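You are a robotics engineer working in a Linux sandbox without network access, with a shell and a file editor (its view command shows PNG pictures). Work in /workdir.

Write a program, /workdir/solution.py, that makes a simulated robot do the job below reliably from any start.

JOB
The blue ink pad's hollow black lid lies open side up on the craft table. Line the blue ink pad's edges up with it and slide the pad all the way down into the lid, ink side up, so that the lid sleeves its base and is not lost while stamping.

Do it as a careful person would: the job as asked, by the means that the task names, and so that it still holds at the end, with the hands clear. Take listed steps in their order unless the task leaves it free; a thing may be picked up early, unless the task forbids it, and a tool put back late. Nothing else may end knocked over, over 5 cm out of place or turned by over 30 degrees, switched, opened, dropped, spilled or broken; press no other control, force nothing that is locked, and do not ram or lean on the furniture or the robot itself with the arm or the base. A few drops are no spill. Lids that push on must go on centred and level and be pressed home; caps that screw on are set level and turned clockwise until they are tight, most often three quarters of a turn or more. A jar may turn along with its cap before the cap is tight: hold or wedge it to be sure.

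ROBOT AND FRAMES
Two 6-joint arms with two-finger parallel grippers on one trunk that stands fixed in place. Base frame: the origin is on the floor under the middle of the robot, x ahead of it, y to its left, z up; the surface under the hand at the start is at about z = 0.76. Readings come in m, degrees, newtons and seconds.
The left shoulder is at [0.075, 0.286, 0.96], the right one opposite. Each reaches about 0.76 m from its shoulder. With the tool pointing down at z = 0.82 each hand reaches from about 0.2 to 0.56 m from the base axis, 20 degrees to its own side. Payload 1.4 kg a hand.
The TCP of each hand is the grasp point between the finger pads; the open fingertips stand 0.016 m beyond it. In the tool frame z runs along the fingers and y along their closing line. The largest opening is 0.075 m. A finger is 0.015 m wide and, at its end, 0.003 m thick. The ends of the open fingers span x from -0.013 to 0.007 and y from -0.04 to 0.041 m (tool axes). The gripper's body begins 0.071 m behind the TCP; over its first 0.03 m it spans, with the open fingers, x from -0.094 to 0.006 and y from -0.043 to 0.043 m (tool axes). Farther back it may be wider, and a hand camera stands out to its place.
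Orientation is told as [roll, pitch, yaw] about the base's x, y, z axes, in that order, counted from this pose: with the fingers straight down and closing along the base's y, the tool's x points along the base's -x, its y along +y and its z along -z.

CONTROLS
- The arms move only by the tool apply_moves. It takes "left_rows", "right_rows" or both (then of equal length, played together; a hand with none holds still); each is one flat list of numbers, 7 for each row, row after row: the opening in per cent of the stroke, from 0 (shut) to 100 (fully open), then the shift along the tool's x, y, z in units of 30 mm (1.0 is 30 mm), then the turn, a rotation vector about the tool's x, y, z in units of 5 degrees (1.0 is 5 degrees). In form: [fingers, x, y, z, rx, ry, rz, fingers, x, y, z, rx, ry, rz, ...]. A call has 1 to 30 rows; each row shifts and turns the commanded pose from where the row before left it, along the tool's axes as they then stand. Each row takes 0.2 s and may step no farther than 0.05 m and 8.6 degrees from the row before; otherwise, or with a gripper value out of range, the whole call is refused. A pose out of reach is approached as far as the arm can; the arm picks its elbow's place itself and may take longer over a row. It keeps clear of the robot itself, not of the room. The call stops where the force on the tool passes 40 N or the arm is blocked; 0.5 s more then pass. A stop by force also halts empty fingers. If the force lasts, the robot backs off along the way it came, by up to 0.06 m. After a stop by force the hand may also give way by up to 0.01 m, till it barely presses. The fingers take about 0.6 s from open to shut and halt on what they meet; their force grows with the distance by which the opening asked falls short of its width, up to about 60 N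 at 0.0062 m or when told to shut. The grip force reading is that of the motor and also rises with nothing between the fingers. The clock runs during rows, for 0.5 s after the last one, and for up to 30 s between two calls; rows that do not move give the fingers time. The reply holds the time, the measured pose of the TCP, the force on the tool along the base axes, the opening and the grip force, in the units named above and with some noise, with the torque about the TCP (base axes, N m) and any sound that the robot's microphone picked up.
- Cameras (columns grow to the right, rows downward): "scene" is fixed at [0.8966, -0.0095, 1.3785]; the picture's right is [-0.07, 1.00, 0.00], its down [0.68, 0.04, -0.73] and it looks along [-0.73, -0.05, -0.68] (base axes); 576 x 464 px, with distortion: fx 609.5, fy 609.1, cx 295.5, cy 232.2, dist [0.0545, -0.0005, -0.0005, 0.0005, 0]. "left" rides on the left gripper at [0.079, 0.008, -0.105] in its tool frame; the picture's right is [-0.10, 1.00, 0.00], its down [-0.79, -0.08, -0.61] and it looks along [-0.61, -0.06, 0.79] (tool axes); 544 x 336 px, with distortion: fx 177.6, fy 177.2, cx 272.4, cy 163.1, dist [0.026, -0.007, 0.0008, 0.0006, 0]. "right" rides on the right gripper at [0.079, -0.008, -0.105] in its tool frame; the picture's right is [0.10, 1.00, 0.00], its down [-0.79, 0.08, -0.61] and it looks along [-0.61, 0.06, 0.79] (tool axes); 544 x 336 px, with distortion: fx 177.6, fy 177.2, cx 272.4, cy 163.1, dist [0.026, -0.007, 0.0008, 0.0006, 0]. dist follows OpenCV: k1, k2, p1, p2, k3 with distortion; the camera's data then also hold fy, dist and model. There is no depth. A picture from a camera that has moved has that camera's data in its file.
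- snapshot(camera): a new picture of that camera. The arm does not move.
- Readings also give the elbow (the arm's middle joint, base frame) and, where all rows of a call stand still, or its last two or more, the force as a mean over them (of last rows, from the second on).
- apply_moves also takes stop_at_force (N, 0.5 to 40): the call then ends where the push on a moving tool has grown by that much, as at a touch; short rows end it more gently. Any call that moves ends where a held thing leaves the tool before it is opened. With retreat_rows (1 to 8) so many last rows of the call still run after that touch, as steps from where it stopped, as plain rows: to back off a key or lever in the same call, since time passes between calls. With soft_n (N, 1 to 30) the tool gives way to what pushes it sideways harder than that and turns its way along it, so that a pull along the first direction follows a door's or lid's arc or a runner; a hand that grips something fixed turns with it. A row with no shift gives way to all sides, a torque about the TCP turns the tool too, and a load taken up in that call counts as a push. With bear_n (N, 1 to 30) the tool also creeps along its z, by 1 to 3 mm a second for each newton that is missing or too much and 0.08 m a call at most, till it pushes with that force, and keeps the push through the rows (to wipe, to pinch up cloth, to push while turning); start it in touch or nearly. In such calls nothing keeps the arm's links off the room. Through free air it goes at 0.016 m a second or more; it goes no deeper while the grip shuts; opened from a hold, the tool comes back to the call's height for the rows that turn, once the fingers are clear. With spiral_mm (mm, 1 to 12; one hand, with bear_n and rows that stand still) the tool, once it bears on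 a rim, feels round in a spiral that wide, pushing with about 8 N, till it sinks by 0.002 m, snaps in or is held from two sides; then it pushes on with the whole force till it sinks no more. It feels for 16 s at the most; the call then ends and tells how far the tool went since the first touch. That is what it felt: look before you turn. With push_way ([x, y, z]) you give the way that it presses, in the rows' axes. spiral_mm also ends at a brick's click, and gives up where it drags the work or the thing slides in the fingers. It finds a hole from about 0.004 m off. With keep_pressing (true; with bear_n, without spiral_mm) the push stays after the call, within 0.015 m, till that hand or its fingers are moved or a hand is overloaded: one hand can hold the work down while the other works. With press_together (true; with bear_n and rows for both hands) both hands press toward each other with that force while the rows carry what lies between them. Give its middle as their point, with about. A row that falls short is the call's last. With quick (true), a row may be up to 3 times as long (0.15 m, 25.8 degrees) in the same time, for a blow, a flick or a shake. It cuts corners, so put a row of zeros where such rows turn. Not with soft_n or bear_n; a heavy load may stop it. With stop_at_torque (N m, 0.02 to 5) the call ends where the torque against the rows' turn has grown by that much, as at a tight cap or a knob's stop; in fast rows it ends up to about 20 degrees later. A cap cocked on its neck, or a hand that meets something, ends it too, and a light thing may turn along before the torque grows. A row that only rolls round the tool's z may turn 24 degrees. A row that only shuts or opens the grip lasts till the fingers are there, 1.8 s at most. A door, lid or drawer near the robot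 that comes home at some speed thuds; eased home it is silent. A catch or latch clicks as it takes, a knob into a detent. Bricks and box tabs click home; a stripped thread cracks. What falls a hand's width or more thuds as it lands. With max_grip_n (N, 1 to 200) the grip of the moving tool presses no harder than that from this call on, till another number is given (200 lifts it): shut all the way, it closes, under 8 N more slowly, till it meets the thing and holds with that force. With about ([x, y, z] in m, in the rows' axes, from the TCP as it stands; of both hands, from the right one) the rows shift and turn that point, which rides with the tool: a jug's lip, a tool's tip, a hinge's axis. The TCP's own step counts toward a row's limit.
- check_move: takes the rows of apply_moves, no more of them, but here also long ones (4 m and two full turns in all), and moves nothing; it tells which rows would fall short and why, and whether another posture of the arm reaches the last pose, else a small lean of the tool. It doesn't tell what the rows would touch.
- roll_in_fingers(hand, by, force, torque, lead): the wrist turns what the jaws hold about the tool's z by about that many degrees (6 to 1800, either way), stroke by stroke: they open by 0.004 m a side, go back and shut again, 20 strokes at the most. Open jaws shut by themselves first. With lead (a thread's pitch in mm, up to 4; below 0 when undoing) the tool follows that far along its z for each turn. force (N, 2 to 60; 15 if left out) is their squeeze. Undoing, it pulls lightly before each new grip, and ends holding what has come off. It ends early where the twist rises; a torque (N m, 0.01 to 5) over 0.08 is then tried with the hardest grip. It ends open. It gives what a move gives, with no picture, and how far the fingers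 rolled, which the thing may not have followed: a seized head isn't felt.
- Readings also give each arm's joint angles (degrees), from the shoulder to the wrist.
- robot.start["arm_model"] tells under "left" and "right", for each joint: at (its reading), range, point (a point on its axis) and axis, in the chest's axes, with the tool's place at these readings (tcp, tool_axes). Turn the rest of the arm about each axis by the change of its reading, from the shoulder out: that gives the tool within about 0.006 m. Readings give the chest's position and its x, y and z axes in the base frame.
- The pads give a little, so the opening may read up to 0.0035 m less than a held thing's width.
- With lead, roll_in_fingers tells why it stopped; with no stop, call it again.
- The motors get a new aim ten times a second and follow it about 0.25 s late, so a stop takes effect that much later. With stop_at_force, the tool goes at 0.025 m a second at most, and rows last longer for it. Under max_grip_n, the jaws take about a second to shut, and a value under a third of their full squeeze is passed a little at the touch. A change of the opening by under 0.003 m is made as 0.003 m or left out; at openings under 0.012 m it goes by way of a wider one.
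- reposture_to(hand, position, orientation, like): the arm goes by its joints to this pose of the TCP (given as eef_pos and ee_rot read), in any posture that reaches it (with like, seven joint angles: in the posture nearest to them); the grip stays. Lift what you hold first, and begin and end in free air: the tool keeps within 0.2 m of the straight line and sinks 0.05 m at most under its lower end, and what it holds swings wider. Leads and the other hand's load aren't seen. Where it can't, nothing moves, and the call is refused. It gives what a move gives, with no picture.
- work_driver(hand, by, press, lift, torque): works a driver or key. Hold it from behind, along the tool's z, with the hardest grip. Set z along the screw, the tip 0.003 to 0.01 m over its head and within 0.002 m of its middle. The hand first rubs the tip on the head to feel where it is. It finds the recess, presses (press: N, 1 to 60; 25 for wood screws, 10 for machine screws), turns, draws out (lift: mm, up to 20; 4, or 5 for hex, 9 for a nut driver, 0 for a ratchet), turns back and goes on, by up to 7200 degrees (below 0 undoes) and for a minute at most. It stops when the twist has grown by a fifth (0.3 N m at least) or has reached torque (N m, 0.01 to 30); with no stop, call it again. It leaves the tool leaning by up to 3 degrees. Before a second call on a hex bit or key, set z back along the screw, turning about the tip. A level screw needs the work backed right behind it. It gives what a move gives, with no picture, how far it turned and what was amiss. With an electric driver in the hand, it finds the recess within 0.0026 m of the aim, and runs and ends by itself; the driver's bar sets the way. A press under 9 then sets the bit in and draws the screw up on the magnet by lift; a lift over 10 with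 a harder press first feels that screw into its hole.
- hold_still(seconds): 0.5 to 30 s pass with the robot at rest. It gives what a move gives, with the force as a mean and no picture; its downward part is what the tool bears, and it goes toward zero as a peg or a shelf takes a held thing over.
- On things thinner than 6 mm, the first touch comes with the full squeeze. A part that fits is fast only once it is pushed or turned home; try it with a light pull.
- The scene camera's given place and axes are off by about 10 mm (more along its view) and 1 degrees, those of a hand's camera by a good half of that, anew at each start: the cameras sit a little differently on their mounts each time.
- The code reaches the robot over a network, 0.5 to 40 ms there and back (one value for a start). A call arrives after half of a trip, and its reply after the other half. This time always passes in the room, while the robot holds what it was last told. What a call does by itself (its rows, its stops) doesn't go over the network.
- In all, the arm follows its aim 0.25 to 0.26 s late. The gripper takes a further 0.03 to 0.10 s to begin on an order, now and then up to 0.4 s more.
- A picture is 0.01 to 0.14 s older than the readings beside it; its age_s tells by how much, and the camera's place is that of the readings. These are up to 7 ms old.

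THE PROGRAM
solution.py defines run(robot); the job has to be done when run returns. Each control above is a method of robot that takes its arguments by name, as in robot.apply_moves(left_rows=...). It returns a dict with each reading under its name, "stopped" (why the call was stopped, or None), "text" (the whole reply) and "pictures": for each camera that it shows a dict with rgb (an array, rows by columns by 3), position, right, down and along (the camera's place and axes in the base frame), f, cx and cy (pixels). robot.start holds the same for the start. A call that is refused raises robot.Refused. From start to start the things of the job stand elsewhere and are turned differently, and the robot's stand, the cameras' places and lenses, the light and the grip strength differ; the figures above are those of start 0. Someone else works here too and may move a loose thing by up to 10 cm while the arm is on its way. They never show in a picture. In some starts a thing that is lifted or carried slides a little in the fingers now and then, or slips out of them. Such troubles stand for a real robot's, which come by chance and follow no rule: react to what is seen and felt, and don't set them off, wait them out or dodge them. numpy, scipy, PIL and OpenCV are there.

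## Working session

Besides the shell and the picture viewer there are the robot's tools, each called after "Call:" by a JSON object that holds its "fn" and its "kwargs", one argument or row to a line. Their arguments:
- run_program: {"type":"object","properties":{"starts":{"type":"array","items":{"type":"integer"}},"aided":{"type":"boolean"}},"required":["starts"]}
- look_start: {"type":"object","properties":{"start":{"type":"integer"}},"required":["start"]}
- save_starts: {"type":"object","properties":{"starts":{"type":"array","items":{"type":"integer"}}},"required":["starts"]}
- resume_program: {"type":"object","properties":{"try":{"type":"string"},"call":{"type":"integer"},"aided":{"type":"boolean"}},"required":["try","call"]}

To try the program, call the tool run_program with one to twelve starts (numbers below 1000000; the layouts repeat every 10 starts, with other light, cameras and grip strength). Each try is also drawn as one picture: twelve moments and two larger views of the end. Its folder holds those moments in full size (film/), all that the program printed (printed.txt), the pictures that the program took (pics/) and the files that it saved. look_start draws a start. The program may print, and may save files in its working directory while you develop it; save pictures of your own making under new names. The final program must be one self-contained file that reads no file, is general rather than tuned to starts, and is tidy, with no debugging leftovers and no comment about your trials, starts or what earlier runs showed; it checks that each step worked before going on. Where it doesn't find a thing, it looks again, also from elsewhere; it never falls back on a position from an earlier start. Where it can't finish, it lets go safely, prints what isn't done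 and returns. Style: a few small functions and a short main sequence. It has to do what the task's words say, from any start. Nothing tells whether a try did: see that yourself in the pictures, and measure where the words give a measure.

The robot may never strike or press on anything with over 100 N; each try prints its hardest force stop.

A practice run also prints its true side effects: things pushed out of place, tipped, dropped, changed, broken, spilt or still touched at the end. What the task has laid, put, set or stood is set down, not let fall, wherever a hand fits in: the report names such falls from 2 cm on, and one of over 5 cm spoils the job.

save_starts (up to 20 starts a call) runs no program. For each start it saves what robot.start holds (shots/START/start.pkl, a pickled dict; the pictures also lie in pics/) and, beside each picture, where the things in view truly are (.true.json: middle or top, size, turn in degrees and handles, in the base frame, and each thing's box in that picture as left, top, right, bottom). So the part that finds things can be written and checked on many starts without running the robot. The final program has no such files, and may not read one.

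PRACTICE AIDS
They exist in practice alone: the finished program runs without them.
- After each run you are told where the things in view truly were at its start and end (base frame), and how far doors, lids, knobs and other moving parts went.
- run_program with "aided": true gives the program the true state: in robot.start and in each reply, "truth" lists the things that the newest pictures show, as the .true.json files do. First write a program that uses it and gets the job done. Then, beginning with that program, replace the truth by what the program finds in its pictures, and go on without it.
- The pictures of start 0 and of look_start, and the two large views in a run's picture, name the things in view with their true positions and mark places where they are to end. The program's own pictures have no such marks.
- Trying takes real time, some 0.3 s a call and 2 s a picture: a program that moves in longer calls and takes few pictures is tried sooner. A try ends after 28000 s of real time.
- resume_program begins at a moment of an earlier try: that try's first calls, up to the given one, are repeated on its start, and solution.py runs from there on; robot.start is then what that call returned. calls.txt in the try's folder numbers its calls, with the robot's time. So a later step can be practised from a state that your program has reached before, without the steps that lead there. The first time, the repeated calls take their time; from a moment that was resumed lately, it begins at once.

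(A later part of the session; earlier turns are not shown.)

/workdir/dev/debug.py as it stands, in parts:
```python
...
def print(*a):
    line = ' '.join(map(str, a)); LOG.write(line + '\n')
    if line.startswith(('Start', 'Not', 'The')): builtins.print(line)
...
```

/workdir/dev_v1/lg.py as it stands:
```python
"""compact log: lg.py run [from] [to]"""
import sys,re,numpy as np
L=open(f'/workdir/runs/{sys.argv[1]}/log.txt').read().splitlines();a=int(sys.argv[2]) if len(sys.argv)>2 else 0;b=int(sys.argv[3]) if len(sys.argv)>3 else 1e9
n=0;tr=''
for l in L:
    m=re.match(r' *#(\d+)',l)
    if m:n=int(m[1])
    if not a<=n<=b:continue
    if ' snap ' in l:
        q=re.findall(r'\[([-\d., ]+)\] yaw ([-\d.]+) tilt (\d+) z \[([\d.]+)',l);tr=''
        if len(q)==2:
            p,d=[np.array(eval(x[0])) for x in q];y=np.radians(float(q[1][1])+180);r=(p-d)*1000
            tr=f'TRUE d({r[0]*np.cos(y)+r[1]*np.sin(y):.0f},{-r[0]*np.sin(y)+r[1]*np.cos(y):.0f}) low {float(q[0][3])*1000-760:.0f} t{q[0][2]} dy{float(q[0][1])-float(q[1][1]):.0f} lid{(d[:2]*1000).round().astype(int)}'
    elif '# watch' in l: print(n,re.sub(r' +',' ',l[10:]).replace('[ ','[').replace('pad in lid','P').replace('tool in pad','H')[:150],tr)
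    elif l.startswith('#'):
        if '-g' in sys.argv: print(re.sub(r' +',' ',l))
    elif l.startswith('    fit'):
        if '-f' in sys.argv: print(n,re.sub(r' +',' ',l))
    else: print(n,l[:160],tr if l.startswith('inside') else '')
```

```bash
cd /workdir; python3 dev/lg.py 011_start26 -d | cut -c1-230 | head -70; ls runs/011_start26 runs/011_start26/film
```

```text
3 choose True left [367.4  -9.2 767.2] [-0.5  1.4 45. ] [492.9  84.8 768.4] [-0.2  0.6 74.7] [  0.    0.  -20.5] [0. 0. 0.] 
7 inside False [-123.8   96.3   -2.7] [  0.3   0.8 -29.7] t 13.7 TRUE d(-120,92) low 0 t0 dy-30 lid[495  85]
7 choose True left [375.4 -13.3 760.3] [-1.7 -2.4 42.4] [504.7  74.8 770.4] [-2.4 -2.8 72.1] [  0.    0.  -20.5] [0. 0. 0.] 
9 inside False [-123.8   96.3   -2.7] [  0.3   0.8 -29.7] t 15.1 TRUE d(-120,92) low 0 t0 dy-30 lid[495  85]
25 grip 0 0.0672 35.0 
30 True gaps [0.9 -76.8] depth -26.4 lean 2.0 P [-0.7 77.4 40.9] [-3.4 -2.3 -0.7] H [0. 0.1 -20.2] [-0.9 -0.2 -0. ] TRUE d(-1,77) low 35 t4 dy-1 lid[495  85]
33 True gaps [4.5 -42.9] depth -13.8 lean 2.0 P [3.4 44.4 29. ] [-2.7 -3.5 0.3] H [0.2 0.2 -19.7] [-1. -0.1 -0. ] TRUE d(3,44) low 23 t4 dy1 lid[495  85]
35 True gaps [5.1 -14.2] depth -9.9 lean 2.0 P [4.1 15.8 25. ] [-2.3 -3.6 0.4] H [0.2 -0.1 -20. ] [-1. -0.1 0. ] TRUE d(3,16) low 20 t4 dy1 lid[495  85]
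37 True gaps [4.3 11.3] depth -9.3 lean 2.0 P [3.1 -10.1 24. ] [-1.6 -3.6 0.1] H [0.1 -0.2 -20.2] [-1. -0.2 0. ] TRUE d(3,-10) low 19 t4 dy0 lid[495  85]
40 True gaps [5.1 8.7] depth -5.8 lean 2.0 P [3.9 -7.5 20.8] [-2.1 -3.6 0. ] H [0.1 -0.1 -20.4] [-1. -0.1 0.1] TRUE d(3,-7) low 15 t4 dy0 lid[495  85]
#40 draw [4.5 9. ] -6.0 dq [-0.1 -0.5 0. 2. -1.5 0. 0. ] elbow 64.4 F [5.4, -2.8, -1.2] astray [0. 0. 0.]
42 True gaps [5.1 9.8] depth -4.4 lean 2.4 P [3.8 -8.6 19.5] [-2.3 -3.6 0.1] H [0.4 -0. -20. ] [-1. -0.1 0.1] TRUE d(3,-8) low 14 t4 dy0 lid[495  85]
#42 draw [4.5 8. ] -2.0 dq [ 0. 0. 0. 0.2 -0.5 0. 0. ] elbow 64.6 F [8.1, -3.8, -0.2] astray [0. 0. 0.]
44 True gaps [5.4 5.2] depth 3.7 lean 5.0 P [4.4 -4.2 12.5] [-4.5 -3.4 0. ] H [0.2 -0.4 -20.4] [-1. -0.1 -0. ] TRUE d(4,-3) low 6 t5 dy0 lid[495  85]
#44 draw [4.5 7. ] 1.0 dq [ 0. -3. 0. 7.7 -6.8 0. 0. ] elbow 72.3 F [5.6, -3.1, -1.4] astray [0. 0. 0.]
46 True gaps [6. 5.1] depth 3.4 lean 6.0 P [5. -4. 13.9] [-6.2 -3.6 0.1] H [0.1 -0.1 -20.4] [-1. -0.1 -0. ] TRUE d(4,-3) low 7 t7 dy0 lid[495  85]
#46 draw [4.5 5. ] 3.5 dq [ 0.2 -1.9 0. 3.3 -3.1 0.3 0.1] elbow 75.6 F [9.0, -4.3, -1.9] astray [0. 0. 0.]
48 True gaps [6.7 0.1] depth 2.2 lean 6.0 P [5.6 1.3 15.1] [-6.4 -3.4 0.2] H [-0.3 -0. -20.4] [-1. -0.1 -0. ] TRUE d(5,2) low 8 t7 dy0 lid[495  85]
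#48 draw [ 6. -1.5] 3.5 dq [-0.1 -1.5 0. 2.5 -1.3 -0.1 0. ] elbow 78.1 F [-2.6, 1.7, 0.1] astray [0. 0. 0.]
50 True gaps [4. -0.1] depth 2.9 lean 7.2 P [2.8 1.2 14.7] [-6.8 -3.4 -0.1] H [0.3 0.1 -20.1] [-1. -0.2 0. ] TRUE d(3,2) low 7 t7 dy0 lid[495  85]
#50 draw [-2. 0.] 3.5 dq [ 0.6 -0.2 0. 0.6 -0.8 0.1 0.2] elbow 78.7 F [4.2, -0.1, 0.0] astray [-0. 0. -0.]
52 True gaps [0.2 0. ] depth 3.7 lean 7.4 P [-1.2 0.7 14.3] [-7.3 -3.5 -0.4] H [0.3 -0. -20.3] [-1. -0.1 0. ] TRUE d(-1,2) low 6 t8 dy0 lid[492  78]
#52 draw [-2. 0.] 3.5 dq [ 1.4 0. 0. 0.3 -0.5 0.3 1.1] elbow 79.0 F [6.9, -3.9, -2.5] astray [-3. -6. -0.]
54 True gaps [0.4 -0. ] depth 4.3 lean 7.1 P [-0.8 0.8 11.1] [-7.2 -0.8 -0.1] H [0.1 -0.3 -20.3] [-1. -0.1 -0. ] TRUE d(-1,1) low 5 t7 dy0 lid[488  74]
#54 draw [-2. -2.] 3.5 dq [-0.7 -0.2 0. 1.5 -1.7 -2.9 -0.2] elbow 80.5 F [4.7, -2.7, -1.7] astray [-5. -8. -0.]
56 True gaps [0.4 -0.1] depth 3.4 lean 5.9 P [-0.8 0.9 10.7] [-6.8 0.4 -0.2] H [0.3 0.1 -20.1] [-1. -0.2 0. ] TRUE d(-1,2) low 5 t6 dy0 lid[485  74]
#56 draw [ 0. -7.] 3.8 dq [-0.4 -0.3 0. 0.9 -0.2 -1.2 0. ] elbow 81.4 F [4.8, -2.7, -0.8] astray [-9. -8. -1.]
58 True gaps [0.8 -0.2] depth 3.5 lean 5.4 P [-0.4 0.9 10. ] [-5.6 0.2 -0.2] H [0.3 0.2 -20.2] [-1. -0.1 -0.1] TRUE d(-1,2) low 5 t5 dy0 lid[480  76]
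#58 draw [ 0. -7.] 3.6 dq [ 0.1 -0.2 0. 0.3 1. 0. 0. ] elbow 81.7 F [5.6, -3.0, -1.6] astray [-14. -6. -1.]
60 True gaps [1.3 -0.1] depth 3.5 lean 4.4 P [0.1 0.9 9.4] [-4.3 -0. -0.2] H [0.1 -0. -19.9] [-1. -0.1 0. ] TRUE d(-0,1) low 5 t4 dy0 lid[473  79]
#60 draw [ 0. -7.] 3.7 dq [ 0.2 -0.3 0. 0.7 1. 0.1 0.6] elbow 82.4 F [4.8, -1.6, -1.4] astray [-22. -4. -1.]
62 True gaps [1.7 -0.1] depth 3.6 lean 3.0 P [0.5 1. 8.8] [-3.2 -0.1 -0.1] H [0.5 0. -20.2] [-0.9 -0.1 -0. ] TRUE d(1,1) low 5 t3 dy0 lid[467  80]
#62 draw [ 0. -7.] 3.4 dq [ 0. -0.3 0. 0.6 0.7 -0.1 0.4] elbow 83.0 F [6.3, -1.8, -1.8] astray [-27. -2. -1.]
64 True gaps [1.5 -0.4] depth 3.8 lean 2.1 P [0.3 1.2 7.8] [-1.5 -0.3 -0.2] H [-0. -0. -20.1] [-0.9 -0.1 0. ] TRUE d(-0,1) low 6 t1 dy0 lid[458  83]
#64 draw [ 0. -7.] 3.7 dq [ 0.3 -0.3 0. 0.6 1.4 0. 0.4] elbow 83.6 F [2.8, -1.7, -1.1] astray [-37. 1. -2.]
66 True gaps [0.7 -0.2] depth 4.0 lean 0.4 P [-0.4 1.3 7. ] [-0.9 -0. -0.1] H [0.5 -0. -20. ] [-1. -0.1 0. ] TRUE d(-1,2) low 5 t1 dy0 lid[454  84]
#66 draw [ 0. -7.] 3.6 dq [ 0.1 -0.3 0. 0.8 0.1 -0.4 0.1] elbow 84.4 F [7.6, -4.1, -2.4] astray [-41. 2. -2.]
68 True gaps [0.5 -0.1] depth 3.5 lean 0.4 P [-0.6 1.1 6.9] [-0.1 0. -0. ] H [0.7 -0. -20.6] [-1. -0.1 0. ] TRUE d(-1,1) low 6 t0 dy0 lid[451  84]
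#68 draw [ 0.5 -1. ] 4.0 dq [ 0.1 0.1 0. -0.1 0.8 -0.2 0.6] elbow 84.3 F [-1.8, 1.9, -1.3] astray [-44. 2. -2.]
68 inside True [-0.6  1.1  6.9] [-0.1  0.  -0. ] t 53.4 TRUE d(-1,1) low 6 t0 dy0 lid[451  84]
68 grip 100 0.075 0.0 
71 choose False left [451.9  77.1 763.3] [-1.  -2.3 74.3] [450.9  76.8 761. ] [-0.7 -2.8 74.2] [  0.2   8.  -20.9] [ 23.1 -24.   87.9] 
73 inside True [-0.9  0.2  1.3] [-0.7 -0.3  0.2] t 61.9 TRUE d(-1,1) low 1 t0 dy0 lid[451  84]
73 push [44. -2.  2.] 0.0 
75 inside True [-0.9  0.2  1.4] [-0.8 -0.3  0.2] t 62.7 TRUE d(-1,1) low 1 t0 dy0 lid[451  84]
75 grip 0 0.0 6.9 
123 grip 100 0.075 0.0 
123 pushed; astray [ 3.  6. -3.] 
125 choose False left [502.5  79.3 768.4] [-1.2 -3.8 75.3] [503.1  84.1 764.2] [-0.5 -3.2 75.5] [ -0.    7.7 -21. ] [ 22.9 -22.7  87.8] 
128 inside True [-0.8 -1.3  1.4] [-0.8 -0.2 -0.1] t 103.0 TRUE d(-1,-1) low 1 t0 dy0 lid[497  85]
129 The pad is seated in its lid. 
runs/011_start26:
calls.txt
film
film.png
fits.pkl
log.txt
pics
printed.txt
solution.py

runs/011_start26/film:
00_0s.png
01_13s.png
02_19s.png
03_33s.png
04_44s.png
05_50s.png
06_62s.png
07_68s.png
08_79s.png
09_90s.png
10_96s.png
11_106s.png
```

View /workdir/runs/011_start29/film.png

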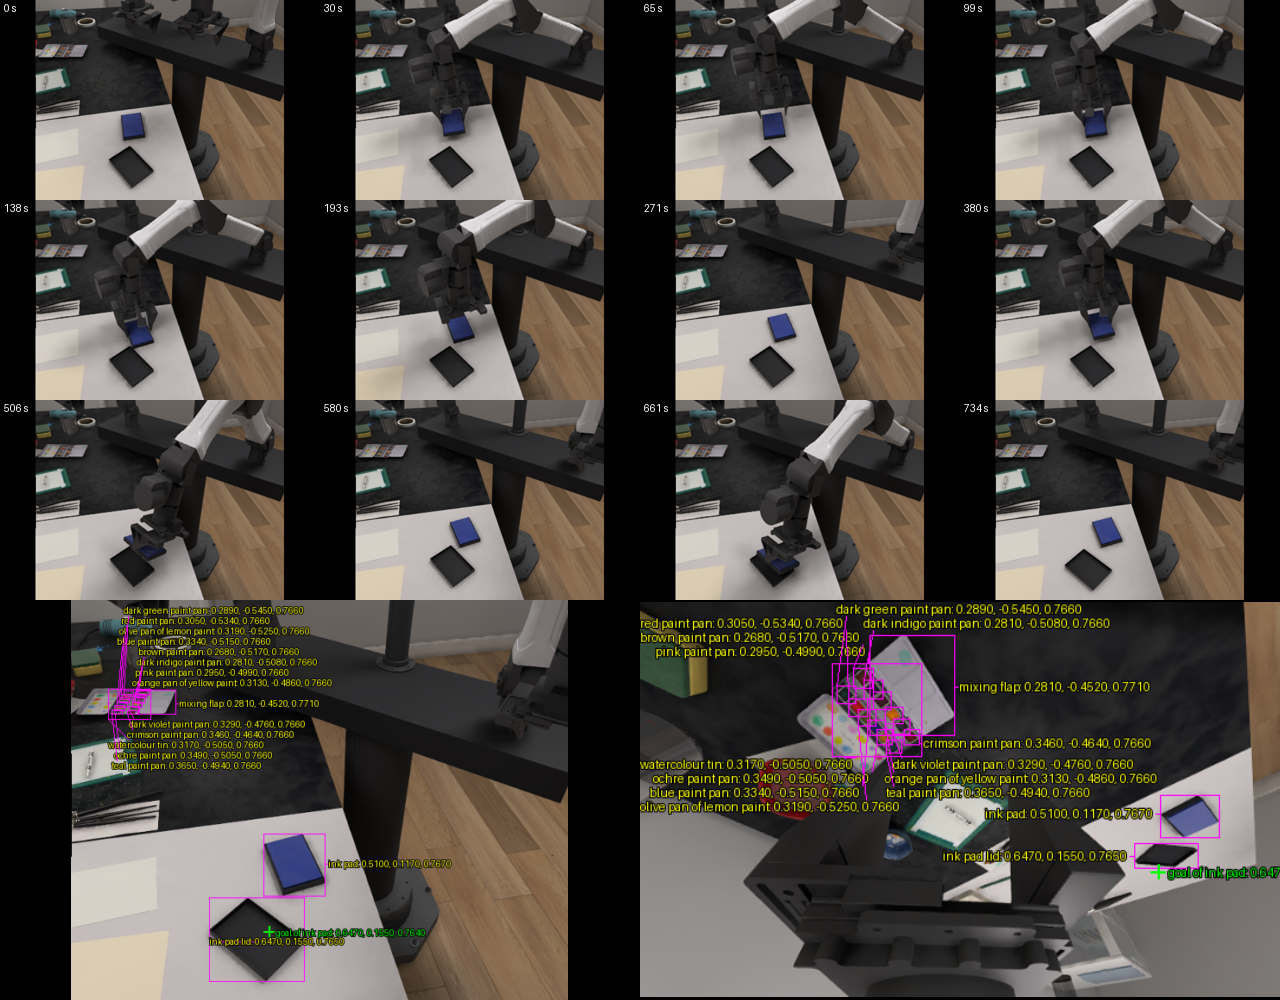

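```bash
cd /workdir; python3 dev/ov.py 011_start29 48,50,54,56 3
```

```text
(no output)
```

View /workdir/v.png

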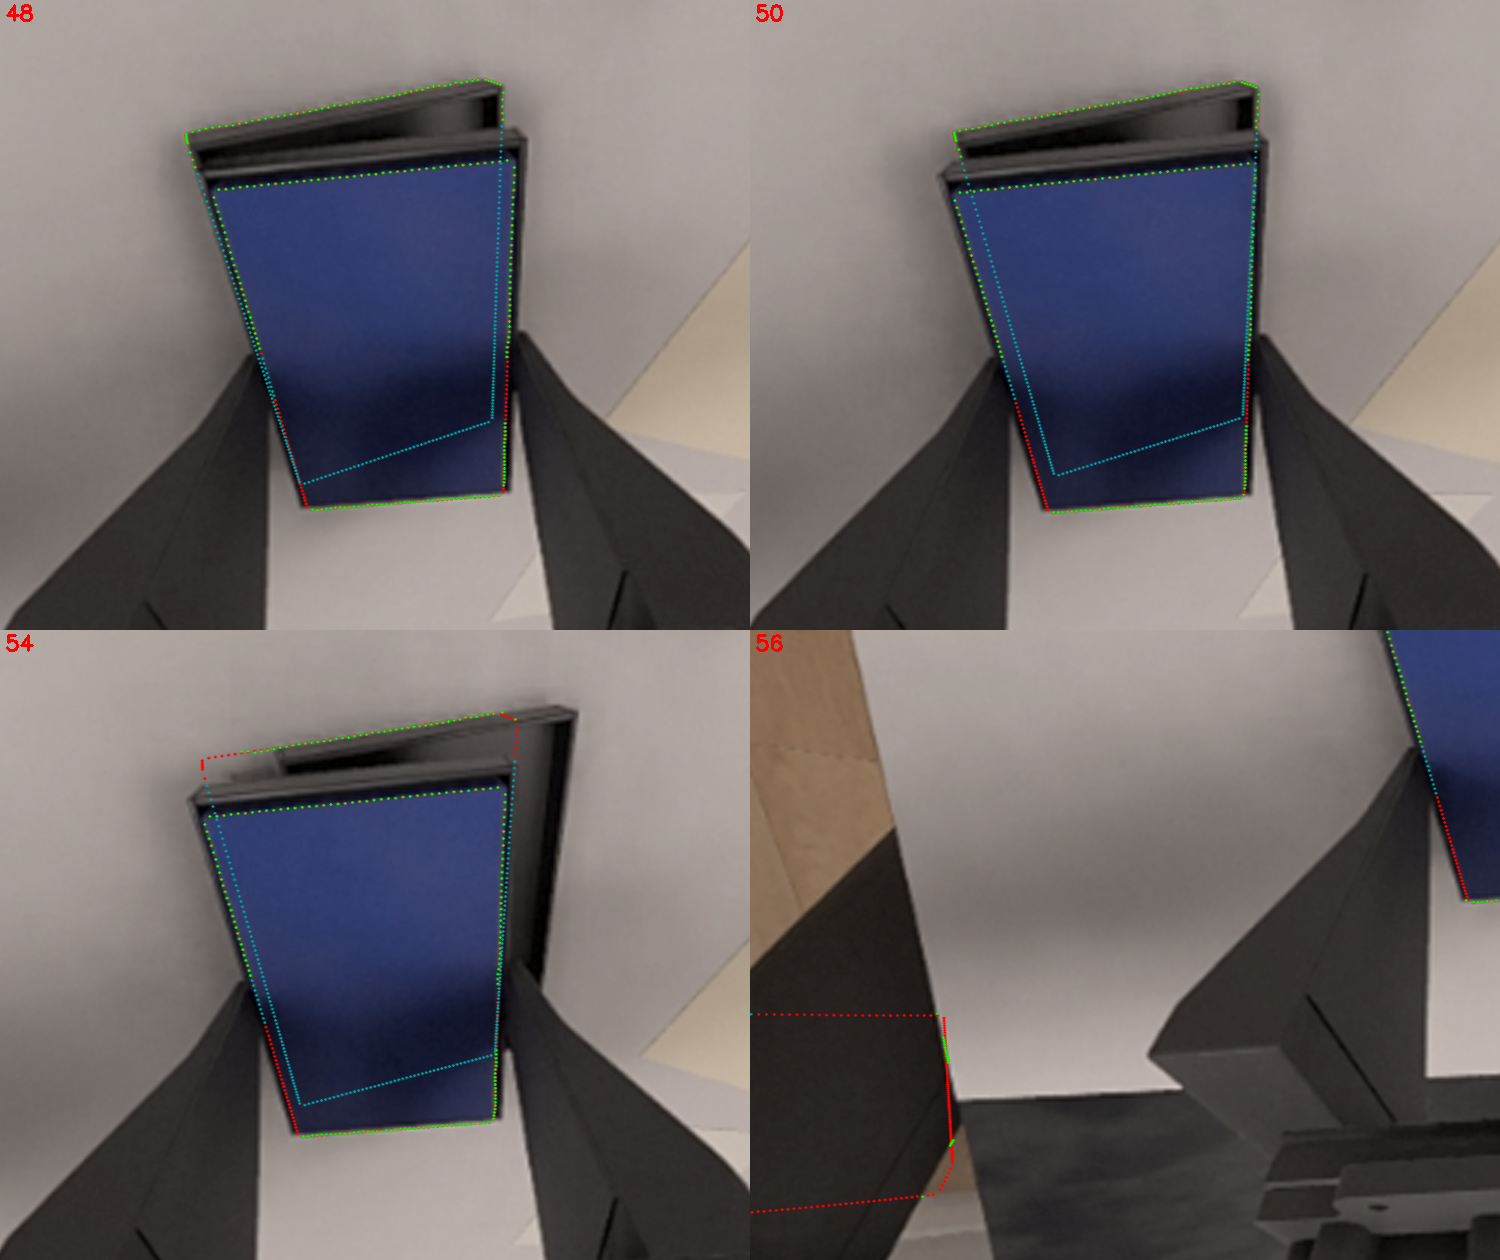

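```bash
cd /workdir; for r in "38 56" "145 161" "287 299" "343 355" "475 487"; do python3 dev/lg.py 011_start29 $r -d | sed -e 's/ H \[.*\] TRUE/ TRUE/' | cut -c1-170; echo; done
```

```text
40 True gaps [4.7 8.3] depth -3.1 lean 19.9 P [3.3 4.6 28. ] [19.5 -3.5 -0.1] TRUE d(-3,-3) low 13 t19 dy-1 lid[636 156]
#40 draw [4.5 9. ] -6.0 dq [-0.1 0. 0. 2. -1.7 0. 0. ] elbow 48.4 F [11.9, -4.4, -2.0] astray [0. 0. 0.]
42 True gaps [4.6 8.3] depth -2.5 lean 19.8 P [3. 4.6 27.4] [19.4 -3.6 -0.1] TRUE d(-2,-3) low 13 t19 dy-1 lid[636 156]
#42 draw [4.5 8. ] -2.0 dq [-0.1 0. 0. 0. 0. -0.1 0. ] elbow 48.4 F [7.4, -3.4, -1.9] astray [0. 0. 0.]
44 True gaps [4.4 7. ] depth 1.1 lean 19.7 P [2.9 3.6 24. ] [19.8 -3.6 -0.1] TRUE d(-3,-2) low 9 t19 dy-1 lid[636 156]
#44 draw [4.5 7. ] 1.0 dq [ 0. -0.8 0. 2.6 -2.2 0. 0. ] elbow 51.0 F [7.8, -1.8, -0.1] astray [0. 0. 0.]
46 True gaps [4.2 5. ] depth 4.4 lean 20.0 P [2.9 2.8 20.7] [19.7 -3.6 -0.1] TRUE d(-3,-1) low 6 t19 dy-1 lid[636 156]
#46 draw [4.5 5. ] 3.5 dq [ 0.1 -0.2 0. 0.9 -0.8 0. 0. ] elbow 51.9 F [8.1, -2.3, -0.8] astray [0. 0. 0.]
48 True gaps [3. 0.2] depth 4.9 lean 18.4 P [2. -1.9 19.5] [18.8 -3.5 -0.4] TRUE d(-2,5) low 5 t19 dy-1 lid[636 156]
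#48 draw [ 4.2 -1.5] 3.5 dq [ 0.1 -0.5 0. 1. 0.4 0.3 0.2] elbow 52.9 F [12.8, -3.6, -2.4] astray [-1. 0. -0.]
50 True gaps [2.3 -4. ] depth 0.6 lean 16.7 P [1. -7.2 23.1] [17.5 -3.3 -0.3] TRUE d(-0,10) low 10 t17 dy-1 lid[636 156]
#50 draw [ 3. -10.] 3.5 dq [-0.1 -0.5 0. -0.1 1.9 0.1 0.2] elbow 52.8 F [-0.3, -0.7, -2.1] astray [-5. 2. -0.]
52 True gaps [2.2 -2.2] depth 2.3 lean 16.2 P [0.8 -4.4 20.6] [15.8 -3.6 -0. ] TRUE d(-0,17) low 9 t16 dy-1 lid[636 156]
#52 draw [ 2.3 -10. ] 3.5 dq [-0.1 0. 0. 0. 1.7 -0.2 0.2] elbow 52.8 F [0.8, -0.3, -1.0] astray [-18. 5. -1.]
54 True gaps [2. -3.4] depth 2.8 lean 14.5 P [0.5 -5. 19.4] [14.6 -3.5 0.3] TRUE d(0,24) low 8 t14 dy-1 lid[636 156]
#54 draw [ 2.2 -10. ] 3.5 dq [ 0.1 0. 0. -0.1 1.5 0. 0.2] elbow 52.7 F [7.9, -2.7, -1.1] astray [-26. 8. -1.]
#56 draw [ 2. -10.] 3.5 dq [ 0.1 -0.3 0. 1. 0.8 0. 0. ] elbow 53.7 F [-4.5, 1.7, -1.0] astray [-38. 11. -1.]
56 Starting over: the lid is not to be seen. 

147 True gaps [4.4 7.3] depth -1.6 lean 20.1 P [2.9 3.6 26.7] [19.5 -3.7 -0.1] TRUE d(-3,-2) low 11 t19 dy-1 lid[636 156]
#147 draw [4.5 9. ] -6.0 dq [-0.1 0. 0. 2.4 -1.9 0. 0. ] elbow 48.5 F [8.9, -3.2, -0.6] astray [-38. 11. -1.]
149 True gaps [4.5 8.9] depth -1.1 lean 20.0 P [3. 5.1 26.5] [20. -3.7 -0.1] TRUE d(-2,-3) low 11 t19 dy-1 lid[636 156]
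#149 draw [4.5 8. ] -2.0 dq [ 0.1 -0.1 0. 0.4 -0.7 0. 0. ] elbow 48.9 F [8.8, -3.6, -1.1] astray [-38. 11. -1.]
151 True gaps [4.2 6.8] depth 1.3 lean 20.0 P [2.7 3.5 24.3] [20.2 -3.8 -0. ] TRUE d(-2,-0) low 9 t20 dy-1 lid[636 156]
#151 draw [4.5 7. ] 1.0 dq [ 0. -1. 0. 2.4 -1.8 0.1 0.2] elbow 51.3 F [13.0, -3.7, -2.0] astray [-38. 11. -1.]
153 True gaps [3. 5.4] depth 3.0 lean 20.4 P [1.6 2.9 22.3] [20.2 -3.5 0.1] TRUE d(-1,-0) low 7 t20 dy-1 lid[636 156]
#153 draw [4.5 5. ] 3.5 dq [ 0.1 -0.1 0. 0.8 -0.7 0.4 0.1] elbow 52.1 F [2.2, -0.5, -1.0] astray [-38. 11. -1.]
155 True gaps [2.5 -0.1] depth 4.0 lean 18.9 P [1.4 -2.6 20.8] [19.3 -3.6 -0.4] TRUE d(-0,5) low 6 t19 dy-1 lid[635 156]
#155 draw [ 3. -1.5] 3.5 dq [ 0. -0.7 0. 1.4 0.2 -0.1 -0.1] elbow 53.5 F [0.2, -0.6, -1.6] astray [-39. 12. -1.]
157 True gaps [1.7 -7.4] depth 0.7 lean 17.3 P [0.3 -10.5 23. ] [17.5 -3.3 -0.1] TRUE d(0,12) low 10 t17 dy-1 lid[635 157]
#157 draw [ 2.5 -10. ] 3.5 dq [ 0.1 -0.5 0. -0.1 2.4 0.2 0.2] elbow 53.4 F [5.9, -2.0, -1.9] astray [-47. 14. -1.]
159 True gaps [1.7 -8.2] depth 1.3 lean 16.8 P [0.4 -11.1 22.3] [17.3 -3.4 -0.1] TRUE d(-0,13) low 10 t17 dy-1 lid[635 157]
#159 draw [ 1.7 -10. ] 3.5 dq [-0.1 0. 0. 0. 0.1 0. 0. ] elbow 53.4 F [3.8, -0.7, -1.4] astray [-55. 16. -2.]
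161 True gaps [2.4 -4.6] depth -9.2 lean 16.3 P [0.8 -7.6 33. ] [17.7 -3.3 0.2] TRUE d(-0,9) low 20 t17 dy0 lid[635 157]
#161 draw [ 1.7 -10. ] 3.5 dq [ 0. 0.3 0. -2.6 2.1 0. 0.3] elbow 50.8 F [-10.1, 2.6, -0.5] astray [-55. 16. -2.]
161 Starting over: the edges do not line up. 

289 True gaps [4.4 6.1] depth -0.9 lean 20.2 P [2.8 -2.6 25.7] [-19.6 -3.3 -0.1] TRUE d(2,-1) low 10 t19 dy1 lid[635 157]
#289 draw [4.5 9. ] -6.0 dq [ 0.1 0.2 0. 3.3 -2.3 -0.1 0. ] elbow 48.8 F [7.8, -1.0, -0.8] astray [-55. 16. -2.]
291 True gaps [4.8 6.3] depth -0.5 lean 20.2 P [3.4 -2.4 25.6] [-19.9 -3.5 0.2] TRUE d(2,-1) low 10 t20 dy1 lid[635 157]
#291 draw [4.5 8. ] -2.0 dq [ 0.2 -0.8 0. 1.6 -1.3 0.3 0.3] elbow 50.4 F [-4.8, 1.2, -1.6] astray [-55. 16. -2.]
293 True gaps [4.9 9.4] depth -0.3 lean 20.6 P [3.5 -5.2 26. ] [-20.8 -3.7 0.3] TRUE d(3,-3) low 10 t20 dy1 lid[635 157]
#293 draw [4.5 7. ] 1.0 dq [ 0. -0.2 0. 0.5 -1.1 0. 0. ] elbow 50.9 F [13.4, -3.2, -2.1] astray [-55. 16. -2.]
295 True gaps [4.5 3.7] depth 5.6 lean 20.7 P [3.3 -2. 20. ] [-20.4 -3.6 -0.1] TRUE d(2,-0) low 4 t20 dy1 lid[635 157]
#295 draw [4.5 5. ] 3.5 dq [-0.1 -0.2 0. 1.8 -1.2 -0.1 -0.2] elbow 52.7 F [14.1, -2.5, -1.4] astray [-55. 16. -2.]
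297 True gaps [3.9 1.1] depth 1.5 lean 19.2 P [2.7 2.4 23.5] [-19.6 -3.5 0.4] TRUE d(2,3) low 8 t19 dy2 lid[634 157]
#297 draw [ 4.5 -1.5] 3.5 dq [ 0.1 -0.7 0. 0.4 1.1 -0.1 0. ] elbow 53.1 F [13.3, -2.0, -1.8] astray [-55. 16. -2.]
299 True gaps [3.6 -0.7] depth -1.0 lean 17.8 P [2.3 4.5 25.5] [-19.1 -3.3 0.3] TRUE d(1,7) low 10 t19 dy2 lid[634 157]
#299 draw [ 3.9 -10. ] 3.5 dq [-0.2 -0.6 0. 0.4 0.7 -0.1 -0.3] elbow 53.5 F [9.2, -2.6, -1.3] astray [-55. 16. -2.]
299 Starting over: the edges do not line up. 

345 True gaps [3.7 7.9] depth -0.4 lean 17.6 P [2.1 4.9 23.8] [17.2 -3.3 0.1] TRUE d(-2,-3) low 10 t17 dy0 lid[634 157]
#345 draw [4.5 9. ] -6.0 dq [-0.2 0. 0. 2.9 -2.5 0. -0.1] elbow 41.6 F [10.0, -3.8, -1.5] astray [-55. 16. -2.]
347 True gaps [3.9 7.8] depth -0.9 lean 17.4 P [2.4 4.8 24.5] [17.2 -3.4 0.1] TRUE d(-2,-3) low 11 t17 dy0 lid[634 157]
#347 draw [4.5 8. ] -2.0 dq [ 0. -0.1 0. 0.1 0.1 -0.1 0.1] elbow 41.7 F [2.5, -1.6, -1.8] astray [-55. 16. -2.]
349 True gaps [3.8 7.8] depth -0.9 lean 17.4 P [2.2 4.8 24.6] [17.5 -3.5 0.1] TRUE d(-2,-3) low 11 t17 dy0 lid[634 157]
#349 draw [4.5 7. ] 1.0 dq [ 0. -0.4 0. 0.7 -0.5 -0.1 -0.1] elbow 42.4 F [12.2, -4.9, -1.4] astray [-55. 16. -2.]
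351 True gaps [3.4 4.4] depth 3.8 lean 17.4 P [2.1 2.6 20. ] [17.5 -3.5 0.1] TRUE d(-2,-1) low 6 t17 dy0 lid[634 157]
#351 draw [4.5 5. ] 3.5 dq [ 0. -0.9 0. 2.8 -2. 0. 0. ] elbow 45.2 F [13.9, -5.2, -2.2] astray [-55. 16. -2.]
353 True gaps [3.9 -0. ] depth 2.8 lean 16.3 P [2.7 -2.5 20.7] [16.7 -3.7 -0.3] TRUE d(-2,5) low 8 t17 dy-1 lid[634 157]
#353 draw [ 3.4 -1.5] 3.5 dq [ 0. -1. 0. 1.7 0.2 -0.2 -0.1] elbow 46.9 F [-10.2, 2.8, -1.7] astray [-56. 16. -2.]
355 True gaps [3.6 -2.9] depth -0.2 lean 14.9 P [2.3 -6.3 23.3] [16.2 -3.6 -0.5] TRUE d(-2,8) low 10 t16 dy-1 lid[633 157]
#355 draw [ 3.9 -10. ] 3.5 dq [ 0.1 -0.7 0. 0.8 0.4 0.1 -0.1] elbow 47.7 F [7.4, -2.5, -2.0] astray [-58. 17. -2.]
355 Starting over: the edges do not line up. 

477 True gaps [3.4 7.6] depth -0.4 lean 20.1 P [1.9 -3.8 25.3] [-19.5 -3.5 0.2] TRUE d(2,-3) low 10 t19 dy1 lid[633 157]
#477 draw [4.5 9. ] -6.0 dq [ 0.1 0.3 0. 3.4 -3.1 0.3 0. ] elbow 48.6 F [5.5, -1.2, -0.8] astray [-58. 17. -2.]
479 True gaps [3.7 9. ] depth 0.7 lean 19.9 P [2.1 -5.6 24.7] [-19.9 -3.7 -0.1] TRUE d(1,-5) low 9 t19 dy0 lid[633 157]
#479 draw [4.5 8. ] -2.0 dq [-0.2 -0.1 0. 0.3 -0.8 -0.1 -0.4] elbow 48.9 F [8.4, -1.4, -1.3] astray [-58. 17. -2.]
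481 True gaps [3.5 5.6] depth 1.8 lean 19.8 P [1.9 -2.7 23.5] [-19.8 -3.7 -0.2] TRUE d(1,-2) low 8 t19 dy0 lid[633 157]
#481 draw [4.5 7. ] 1.0 dq [-0.1 -0.8 0. 1.8 -0.9 0. 0. ] elbow 50.7 F [13.9, -3.8, -3.0] astray [-58. 17. -2.]
483 True gaps [3.8 6.1] depth 2.0 lean 20.1 P [2.3 -3.3 23.3] [-19.8 -3.7 -0.1] TRUE d(2,-3) low 8 t19 dy0 lid[633 157]
#483 draw [4.5 5. ] 3.5 dq [-0.1 0. 0. 0.1 -0.2 0. 0. ] elbow 50.8 F [6.9, -1.5, -1.0] astray [-58. 17. -2.]
485 True gaps [4. -0.5] depth 5.3 lean 18.5 P [2.9 2.3 19.2] [-19. -3.3 0.1] TRUE d(2,4) low 5 t18 dy1 lid[633 157]
#485 draw [ 3.8 -1.5] 3.5 dq [-0.1 -0.7 0. 2.1 -0.5 -0.4 0. ] elbow 52.9 F [-4.6, -0.2, -0.3] astray [-60. 18. -2.]
487 True gaps [4.4 -4.9] depth -0.9 lean 16.8 P [3. 8.4 24.7] [-17.7 -3.4 0.3] TRUE d(3,10) low 11 t17 dy1 lid[633 157]
#487 draw [ 4. -10.] 3.5 dq [-0.1 -0.6 0. -0.4 2.3 0.2 0. ] elbow 52.5 F [4.8, -1.3, -2.0] astray [-60. 18. -2.]
487 Starting over: the edges do not line up. 
```

```bash
cd /workdir; cat shots/0/pics/*scene.true.json 2>/dev/null | python3 -c "
import json,sys
d=json.load(sys.stdin)
for t in (d if isinstance(d,list) else d.get('things',d)):
    if 'ink' in str(t) and 'pad' in str(t): print(t)
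"; ls shots/0 shots/0/pics; head -30 runs/011_start29/calls.txt | cut -c1-250
```

```text
{'name': 'ink pad', 'centre': [0.41, -0.113, 0.767], 'size': [0.106, 0.068, 0.014], 'yaw': -135.0, 'tilt': 0, 'foot_top_z': [0.76, 0.774], 'box': [190, 289, 285, 372]}
{'name': 'ink pad lid', 'centre': [0.53, -0.021, 0.765], 'size': [0.111, 0.073, 0.01], 'yaw': -105.0, 'tilt': 0, 'foot_top_z': [0.76, 0.77], 'box': [247, 376, 362, 465]}
shots/0:
pics
start.pkl

shots/0/pics:
000_left.json
000_left.png
000_left.true.json
000_right.json
000_right.png
000_right.true.json
000_scene.json
000_scene.png
000_scene.true.json
1 2.1 s apply_moves
2 5.0 s apply_moves
3 5.0 s snapshot
4 14.9 s apply_moves
5 14.9 s snapshot
6 15.7 s apply_moves
7 15.7 s snapshot
8 17.6 s apply_moves
9 17.6 s snapshot
10 18.9 s apply_moves
11 20.1 s apply_moves
12 20.1 s snapshot
13 21.2 s apply_moves
14 21.2 s snapshot
15 22.1 s apply_moves
16 22.8 s apply_moves
17 22.8 s snapshot
18 23.8 s apply_moves
19 23.8 s snapshot
20 24.5 s apply_moves
21 25.2 s apply_moves
22 25.9 s apply_moves
23 26.6 s apply_moves
24 26.6 s snapshot
25 28.2 s apply_moves
26 29.6 s apply_moves
27 30.5 s apply_moves
28 31.2 s apply_moves
29 36.0 s apply_moves
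30 36.0 s snapshot
```

```bash
cd /workdir; for r in "228 237" "403 405" "519 524" "559 565" "600 700"; do python3 dev/lg.py 011_start29 $r -f -g | sed -e 's/ F \[.*\] w/ w/' | cut -c1-190 | head -24; echo; done; cat runs/011_start29/printed.txt | tail -12 | cut -c1-300
```

```text
#228 t 241.3 go left [0.5032 0.0851 0.8024] x2 err [-0.2 -0.1 0.7] [ 0.8 -0.1 -0. ] w 0.0672 elbow 63.2
#229 t 245.5 go left [0.5445 0.1714 0.8143] x1 err [-3.3 0.6 -1.7] [0.2 0.3 0.5] w 0.0672 elbow 91.5
230  fit pad_edges r4 n 149 share 0.74 moved [-0.6 -1.4 0.4] [0. 0.1 0.1]
230  fit pad_edges r10 n 153 share 0.76 moved [-0.6 -1.4 0.4] [0. 0.1 0.1]
230  fit pad_edges r20 n 153 share 0.76 moved [-0.6 -1.4 0.4] [0. 0.1 0.1]
230  fit lid_edges r4 n 155 share 0.88 moved [-6.5 -5.3 10.2] [4.6 3.3 1. ]
230 True gaps [10. -78.5] depth -15.0 lean 20.0 P [8.5 -82.2 40.1] [15.2 -6.5 -0.7] H [-0.1 0.2 -18.5] [0.2 -0.1 0. ] TRUE d(-10,90) low 18 t20 dy-1 lid[635 157]
#232 t 248.1 go left [0.5791 0.1639 0.8142] x2 err [ 1.1 -0. -0.5] [-0.4 0.1 -0.2] w 0.0672 elbow 76.5
233  fit pad_edges r4 n 153 share 0.76 moved [ 0. 0.2 -0. ] [-0. 0. 0.]
233  fit pad_edges r10 n 153 share 0.76 moved [ 0. 0.2 -0. ] [-0. 0. 0.]
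233  fit pad_edges r20 n 153 share 0.76 moved [ 0. 0.2 -0. ] [-0. 0. 0.]
233  fit lid_edges r4 n 125 share 0.91 moved [ 0.6 -1.5 -0.3] [-0.1 0.4 -0.4]
233 True gaps [3.3 -44. ] depth -12.2 lean 14.0 P [1.4 -45.9 34.5] [14.5 -3.7 0.7] H [-0. 0. -18.5] [0.2 -0.1 0. ] TRUE d(-2,54) low 20 t19 dy1 lid[635 157]
#234 t 249.6 go left [0.6065 0.1561 0.815 ] x1 err [ 0.7 1. -1. ] [-0.6 -0. -0.5] w 0.0672 elbow 62.9
235  fit pad_edges r4 n 154 share 0.77 moved [ 0.2 -0.1 -0.3] [-0. 0. -0.]
235  fit pad_edges r10 n 154 share 0.77 moved [ 0.2 -0.1 -0.3] [-0. 0. -0.]
235  fit pad_edges r20 n 154 share 0.77 moved [ 0.2 -0.1 -0.3] [-0. 0. -0.]
235  fit lid_edges r4 n 105 share 0.91 moved [-1.1 0.5 -0. ] [-0. 0. -0.2]
235 True gaps [5.5 -15.1] depth -10.5 lean 14.0 P [3.7 -17.2 32.7] [14.6 -3.6 0.6] H [0.2 0.1 -18.8] [0.2 -0.1 0. ] TRUE d(-4,25) low 21 t19 dy1 lid[635 157]
#236 t 251.1 go left [0.6315 0.1509 0.8171] x1 err [-1.6 0.4 0.1] [0.2 0.1 0.2] w 0.067 elbow 45.2
237  fit pad_edges r4 n 128 share 0.63 moved [-3.7 -0.2 -3.6] [-0.2 -3.8 -0.6]
237  fit pad_edges r10 n 168 share 0.79 moved [-0.2 0. -4.9] [-0.1 -1.3 -0.2]
237  fit pad_edges r20 n 168 share 0.79 moved [-0.2 0. -4.9] [-0.1 -1.3 -0.2]
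237 Starting over: the pad slipped in the fingers. 

403  fit pad_edges r4 n 154 share 0.75 moved [-0.1 -0.1 0.1] [0. 0. 0.]
403  fit pad_edges r10 n 154 share 0.75 moved [-0.1 -0.1 0.1] [0. 0. 0.]
403  fit pad_edges r20 n 154 share 0.75 moved [-0.1 -0.1 0.1] [0. 0. 0.]
403  fit lid_edges r4 n 73 share 0.99 moved [-0.5 0.7 -0.6] [ 0.1 -0.1 -0.1]
403 True gaps [6.4 -12.9] depth -11.9 lean 20.0 P [5.1 16.9 37.3] [-20.5 -3.4 0.3] H [-1.4 -1.5 -23.4] [-0.4 1.7 -0.3] TRUE d(5,19) low 23 t20 dy1 lid[633 157]
#404 t 427.2 go left [0.6315 0.1563 0.8221] x1 err [-0.7 -1.4 0.5] [-0. 0.2 0.1] w 0.067 elbow 47.0
405  fit pad_edges r4 n 155 share 0.76 moved [ 0.2 0. -0.3] [-0. -0. -0.]
405  fit pad_edges r10 n 155 share 0.76 moved [ 0.2 0. -0.3] [-0. -0. -0.]
405  fit pad_edges r20 n 155 share 0.76 moved [ 0.2 0. -0.3] [-0. -0. -0.]
405 Starting over: the pad slipped in the fingers. 

519  fit pad_edges r4 n 165 share 0.77 moved [1.5 0.1 0.3] [ 0. -0.1 -0.2]
519  fit pad_edges r10 n 165 share 0.77 moved [1.5 0.1 0.3] [ 0. -0.1 -0.2]
519  fit pad_edges r20 n 165 share 0.77 moved [1.5 0.1 0.3] [ 0. -0.1 -0.2]
519 grip 0 0.0672 35.0 
#522 t 558.0 go left [0.5146 0.106 0.8033] x2 err [ 0.3 1.1 -2.7] [ 0.6 -0.3 -0.1] w 0.0672 elbow 61.9
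#523 t 561.8 go left [0.5438 0.175 0.817 ] x1 err [-3.4 0.4 -0.8] [ 0.4 -0.1 0.4] w 0.067 elbow 91.7
524  fit pad_edges r4 n 160 share 0.75 moved [-0.5 -0.5 -3.7] [-0.1 -0. -0.2]
524  fit pad_edges r10 n 160 share 0.75 moved [-0.5 -0.5 -3.7] [-0.1 -0. -0.2]
524  fit pad_edges r20 n 160 share 0.75 moved [-0.5 -0.5 -3.7] [-0.1 -0. -0.2]
524 Starting over: the pad slipped in the fingers. 

559  fit pad_edges r4 n 176 share 0.82 moved [-0.6 -0.2 0. ] [-0. -0. -0.]
559  fit pad_edges r10 n 176 share 0.82 moved [-0.6 -0.2 0. ] [-0. -0. -0.]
559  fit pad_edges r20 n 176 share 0.82 moved [-0.6 -0.2 0. ] [-0. -0. -0.]
559 grip 0 0.0672 35.6 
#563 t 606.0 go left [0.5126 0.1081 0.8053] x3 err [-0.7 -1.4 -1.1] [-0.6 0.2 -0. ] w 0.0672 elbow 54.1
#564 t 610.0 go left [0.5531 0.173 0.8254] x1 err [ 2.7 1.3 -0.9] [-0.4 0.2 0.6] w 0.067 elbow 90.8
565  fit pad_edges r4 n 141 share 0.69 moved [ 0.2 0.1 -2.3] [-0. -0.7 -0.2]
565  fit pad_edges r10 n 141 share 0.69 moved [ 0.2 0.1 -2.3] [-0. -0.7 -0.2]
565  fit pad_edges r20 n 141 share 0.69 moved [ 0.2 0.1 -2.3] [-0. -0.7 -0.2]
565 Starting over: the pad slipped in the fingers. 

600  fit pad_edges r4 n 178 share 0.83 moved [ 0.6 0.3 -0.2] [ 0.2 -0.1 0. ]
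600  fit pad_edges r10 n 178 share 0.83 moved [ 0.6 0.3 -0.2] [ 0.2 -0.1 0. ]
600  fit pad_edges r20 n 178 share 0.83 moved [ 0.6 0.3 -0.2] [ 0.2 -0.1 0. ]
600 grip 0 0.0672 36.0 
#604 t 653.3 go left [0.5114 0.1105 0.8047] x3 err [-0.9 -0.8 -2. ] [-0.6 -0.1 0. ] w 0.067 elbow 54.0
#605 t 657.2 go left [0.5545 0.1728 0.8214] x1 err [ 2.2 -1.3 -2.2] [0. 0.5 0.5] w 0.067 elbow 88.7
606  fit pad_edges r4 n 140 share 0.73 moved [-2.8 1.7 1.5] [-0.1 1.5 -0.2]
606  fit pad_edges r10 n 145 share 0.72 moved [-0.3 2.7 -2.6] [-0.1 -1.3 -0.3]
606  fit pad_edges r20 n 145 share 0.72 moved [-0.3 2.7 -2.6] [-0.1 -1.3 -0.3]
606  fit lid_edges r4 n 129 share 0.90 moved [2.7 9.9 1.3] [-0. -0.3 -1.3]
606 True gaps [-5.6 -76.8] depth -19.5 lean 22.0 P [-6.8 80.9 44. ] [-22. -1.6 0.2] H [-2.1 -0.6 -19.2] [-0. -1.3 -0. ] TRUE d(-5,74) low 20 t21 dy2 lid[633 157]
#608 t 659.9 go left [0.5873 0.1706 0.8185] x2 err [-1.2 -1.3 -2. ] [ 0.7 -0.1 -0.1] w 0.067 elbow 77.6
609  fit pad_edges r4 n 164 share 0.86 moved [-1.3 -0.3 1.4] [0.2 1.4 0.4]
609  fit lid_edges r4 n 71 share 0.87 moved [-0.4 3.7 -0.9] [ 0.1 -0.1 -0.3]
609 True gaps [3.9 -40.4] depth -17.6 lean 22.0 P [2.8 45. 43. ] [-22.6 -2.2 0.5] H [-3. -0.2 -17.9] [0.1 -2.7 0.4] TRUE d(6,41) low 16 t22 dy2 lid[633 157]
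#610 t 661.3 go left [0.6141 0.1638 0.8136] x1 err [-0.9 1.2 0.7] [ 0.2 -0. -0.1] w 0.067 elbow 61.6
611  fit pad_edges r4 n 147 share 0.76 moved [ 1.9 0.6 -2. ] [-0.1 -1.6 -0.4]
611  fit pad_edges r10 n 146 share 0.75 moved [ 1.9 0.6 -2.1] [-0.1 -1.7 -0.4]
611  fit pad_edges r20 n 146 share 0.75 moved [ 1.9 0.6 -2.1] [-0.1 -1.7 -0.4]
611  fit lid_edges r4 n 67 share 0.86 moved [-1.1 0.7 -0.2] [-0. 0. 0.3]
611 True gaps [9.3 -15. ] depth -5.6 lean 20.0 P [7.2 18.7 32.5] [-20.3 -5.1 -0.4] H [-1.7 -0.8 -19.9] [0. -1.1 -0. ] TRUE d(9,17) low 8 t21 dy1 lid[634 157]
#612 t 662.8 go left [0.6366 0.1546 0.8145] x1 err [-1.3 -0.4 1.4] [-0.1 -0.5 0.6] w 0.067 elbow 43.0
613  fit pad_edges r4 n 146 share 0.75 moved [-0.6 -0.4 0.1] [-0.1 0.1 -0.1]
613  fit pad_edges r10 n 150 share 0.74 moved [ 1.8 0.4 -3.5] [-0.1 -2.4 -0.2]

Starting over: the left arm was stopped: stopped in row 4 (left hand): the held thing left the tool; the commanded pose is now the measured one.
Starting over: the pad slipped in the fingers.
Starting over: the edges do not line up.
Starting over: the edges do not line up.
Starting over: the pad slipped in the fingers.
Starting over: the left arm was stopped: stopped in row 8 (left hand): the held thing left the tool; the commanded pose is now the measured one.
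Starting over: the edges do not line up.
Starting over: the pad slipped in the fingers.
Starting over: the pad slipped in the fingers.
Starting over: the lid is not to be seen.
Starting over: the edges do not line up.
Not done: the pad is not seated in its lid.
```

```bash
cd /workdir; python3 dev/lg.py 011_start20 40 56 -d | sed -e 's/ H \[.*\] TRUE/ TRUE/' | cut -c1-170; python3 - <<'E'
import pickle,numpy as np
s=pickle.load(open('/workdir/shots/0/start.pkl','rb'))
m=s['arm_model']['left']
for k,v in m.items(): print(k,np.round(v,3).tolist())
E
grep -l spiral runs/*/solution.py
```

```text
40 True gaps [2.3 10.6] depth 0.7 lean 5.0 P [1. -9.3 16.4] [-4.9 -4.1 -0. ] TRUE d(0,-9) low 10 t6 dy0 lid[530 -21]
#40 draw [4.5 7. ] 1.0 dq [ 0.5 -4.3 0. 8.8 -7.5 1.6 0. ] elbow 55.8 F [9.5, 4.2, -1.1] astray [0. 0. 0.]
42 True gaps [4. 5.3] depth 3.0 lean 6.0 P [3.1 -3.9 14. ] [-6.1 -3.2 0.2] TRUE d(3,-3) low 7 t7 dy1 lid[530 -21]
#42 draw [4.5 5. ] 3.5 dq [ 1.1 -1. 0. 2.7 -1.9 1.8 0.3] elbow 58.5 F [11.8, 6.0, -2.1] astray [0. 0. 0.]
44 True gaps [4.4 0.6] depth 2.9 lean 6.0 P [3.1 0.5 14.6] [-6.2 -3.6 -0.1] TRUE d(3,2) low 7 t7 dy0 lid[530 -21]
#44 draw [ 4. -1.5] 3.5 dq [ 0.4 -1.5 0. 2.8 -1.9 0. 0.8] elbow 61.3 F [11.2, 5.0, -2.6] astray [0. 0. 0.]
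46 True gaps [3.8 0.2] depth 0.6 lean 6.0 P [2.6 1.4 16.9] [-6.6 -3.5 0.1] TRUE d(1,2) low 10 t7 dy0 lid[530 -21]
#46 draw [-2. 0.] 3.5 dq [-0.3 -1. 0. 1.6 -0.9 -0.2 -0.4] elbow 62.9 F [1.9, 1.6, 0.1] astray [0. 0. 0.]
48 True gaps [1.6 0.2] depth 0.3 lean 6.1 P [0.2 1.3 17.6] [-6.3 -4.1 0. ] TRUE d(-1,2) low 10 t7 dy0 lid[530 -21]
#48 draw [-2. 0.] 3.5 dq [-0.5 -0.8 0. 1.4 -0.9 -0.6 -0.1] elbow 64.3 F [5.8, 4.1, -0.4] astray [0. 0. 0.]
50 True gaps [0.6 0.3] depth 0.7 lean 6.9 P [-0.7 1.2 17.2] [-6.9 -3.7 0.1] TRUE d(-2,3) low 10 t8 dy0 lid[530 -22]
#50 draw [-2. 0.] 3.5 dq [ 0.1 -0.7 0. 1.5 -1.1 0.4 -0.2] elbow 65.8 F [-3.4, -0.7, 0.4] astray [-0. -0. -0.]
52 True gaps [1.1 1. ] depth 3.7 lean 9.9 P [-1.3 -2.2 11.9] [-9.4 0.5 -2.3] TRUE d(-2,-1) low 5 t10 dy-2 lid[525 -30]
#52 draw [-2. -2.] 3.5 dq [ 1.3 -0.1 0. 1.2 -0.2 5.4 0. ] elbow 67.0 F [6.8, 4.3, -0.4] astray [-3. -7. -0.]
54 True gaps [0.3 4.6] depth 7.4 lean 6.9 P [-0.2 -3.2 7.4] [-7.7 0.1 0.9] TRUE d(-0,-2) low 1 t8 dy1 lid[513 -29]
#54 draw [ 1.1 -10. ] 3.5 dq [ 0.3 -0.3 0. 1.4 0.3 -1.8 -1.2] elbow 68.4 F [1.7, 0.3, -0.4] astray [-11. -6. -0.]
56 True gaps [0.3 4.4] depth 6.7 lean 6.9 P [-0.2 -2.8 7.7] [-6.8 0. 1.1] TRUE d(-1,-1) low 2 t7 dy1 lid[509 -28]
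#56 draw [ 0.3 -1.5] 3.5 dq [ 0.1 -0.6 0. 0.7 0.3 -0.4 0.9] elbow 69.1 F [6.5, 2.4, -1.8] astray [-13. -6. -0.]
at [42.93, 14.47, 0.0, 85.73, 79.41, 89.53, 42.73]
range [[-148.0, 173.0], [-88.0, 118.0], [0.0, 0.0], [2.0, 175.0], [-88.0, 88.0], [2.0, 178.0], [-118.0, 118.0]]
point [[0.06, 0.3, -0.041], [0.075, 0.286, 0.0], [0.075, 0.286, 0.0], [0.123, 0.241, 0.256], [0.307, 0.07, 0.271], [0.336, 0.043, 0.198], [0.308, 0.069, 0.162]]
axis [[0.0, 0.0, -1.0], [0.681, 0.732, 0.0], [0.0, 0.0, 0.0], [0.681, 0.732, 0.0], [0.681, 0.732, 0.0], [0.732, -0.681, 0.007], [0.0, 0.011, 1.0]]Traceback (most recent call last):
  File "<stdin>", line 4, in <module>
    return _wrapfunc(a, 'round', decimals=decimals, out=out)
    return _wrapit(obj, method, *args, **kwds)
    result = getattr(arr, method)(*args, **kwds)
numpy._core._exceptions._UFuncOutputCastingError: Cannot cast ufunc 'multiply' output from dtype('float64') to dtype('bool') with casting rule 'same_kind'
```

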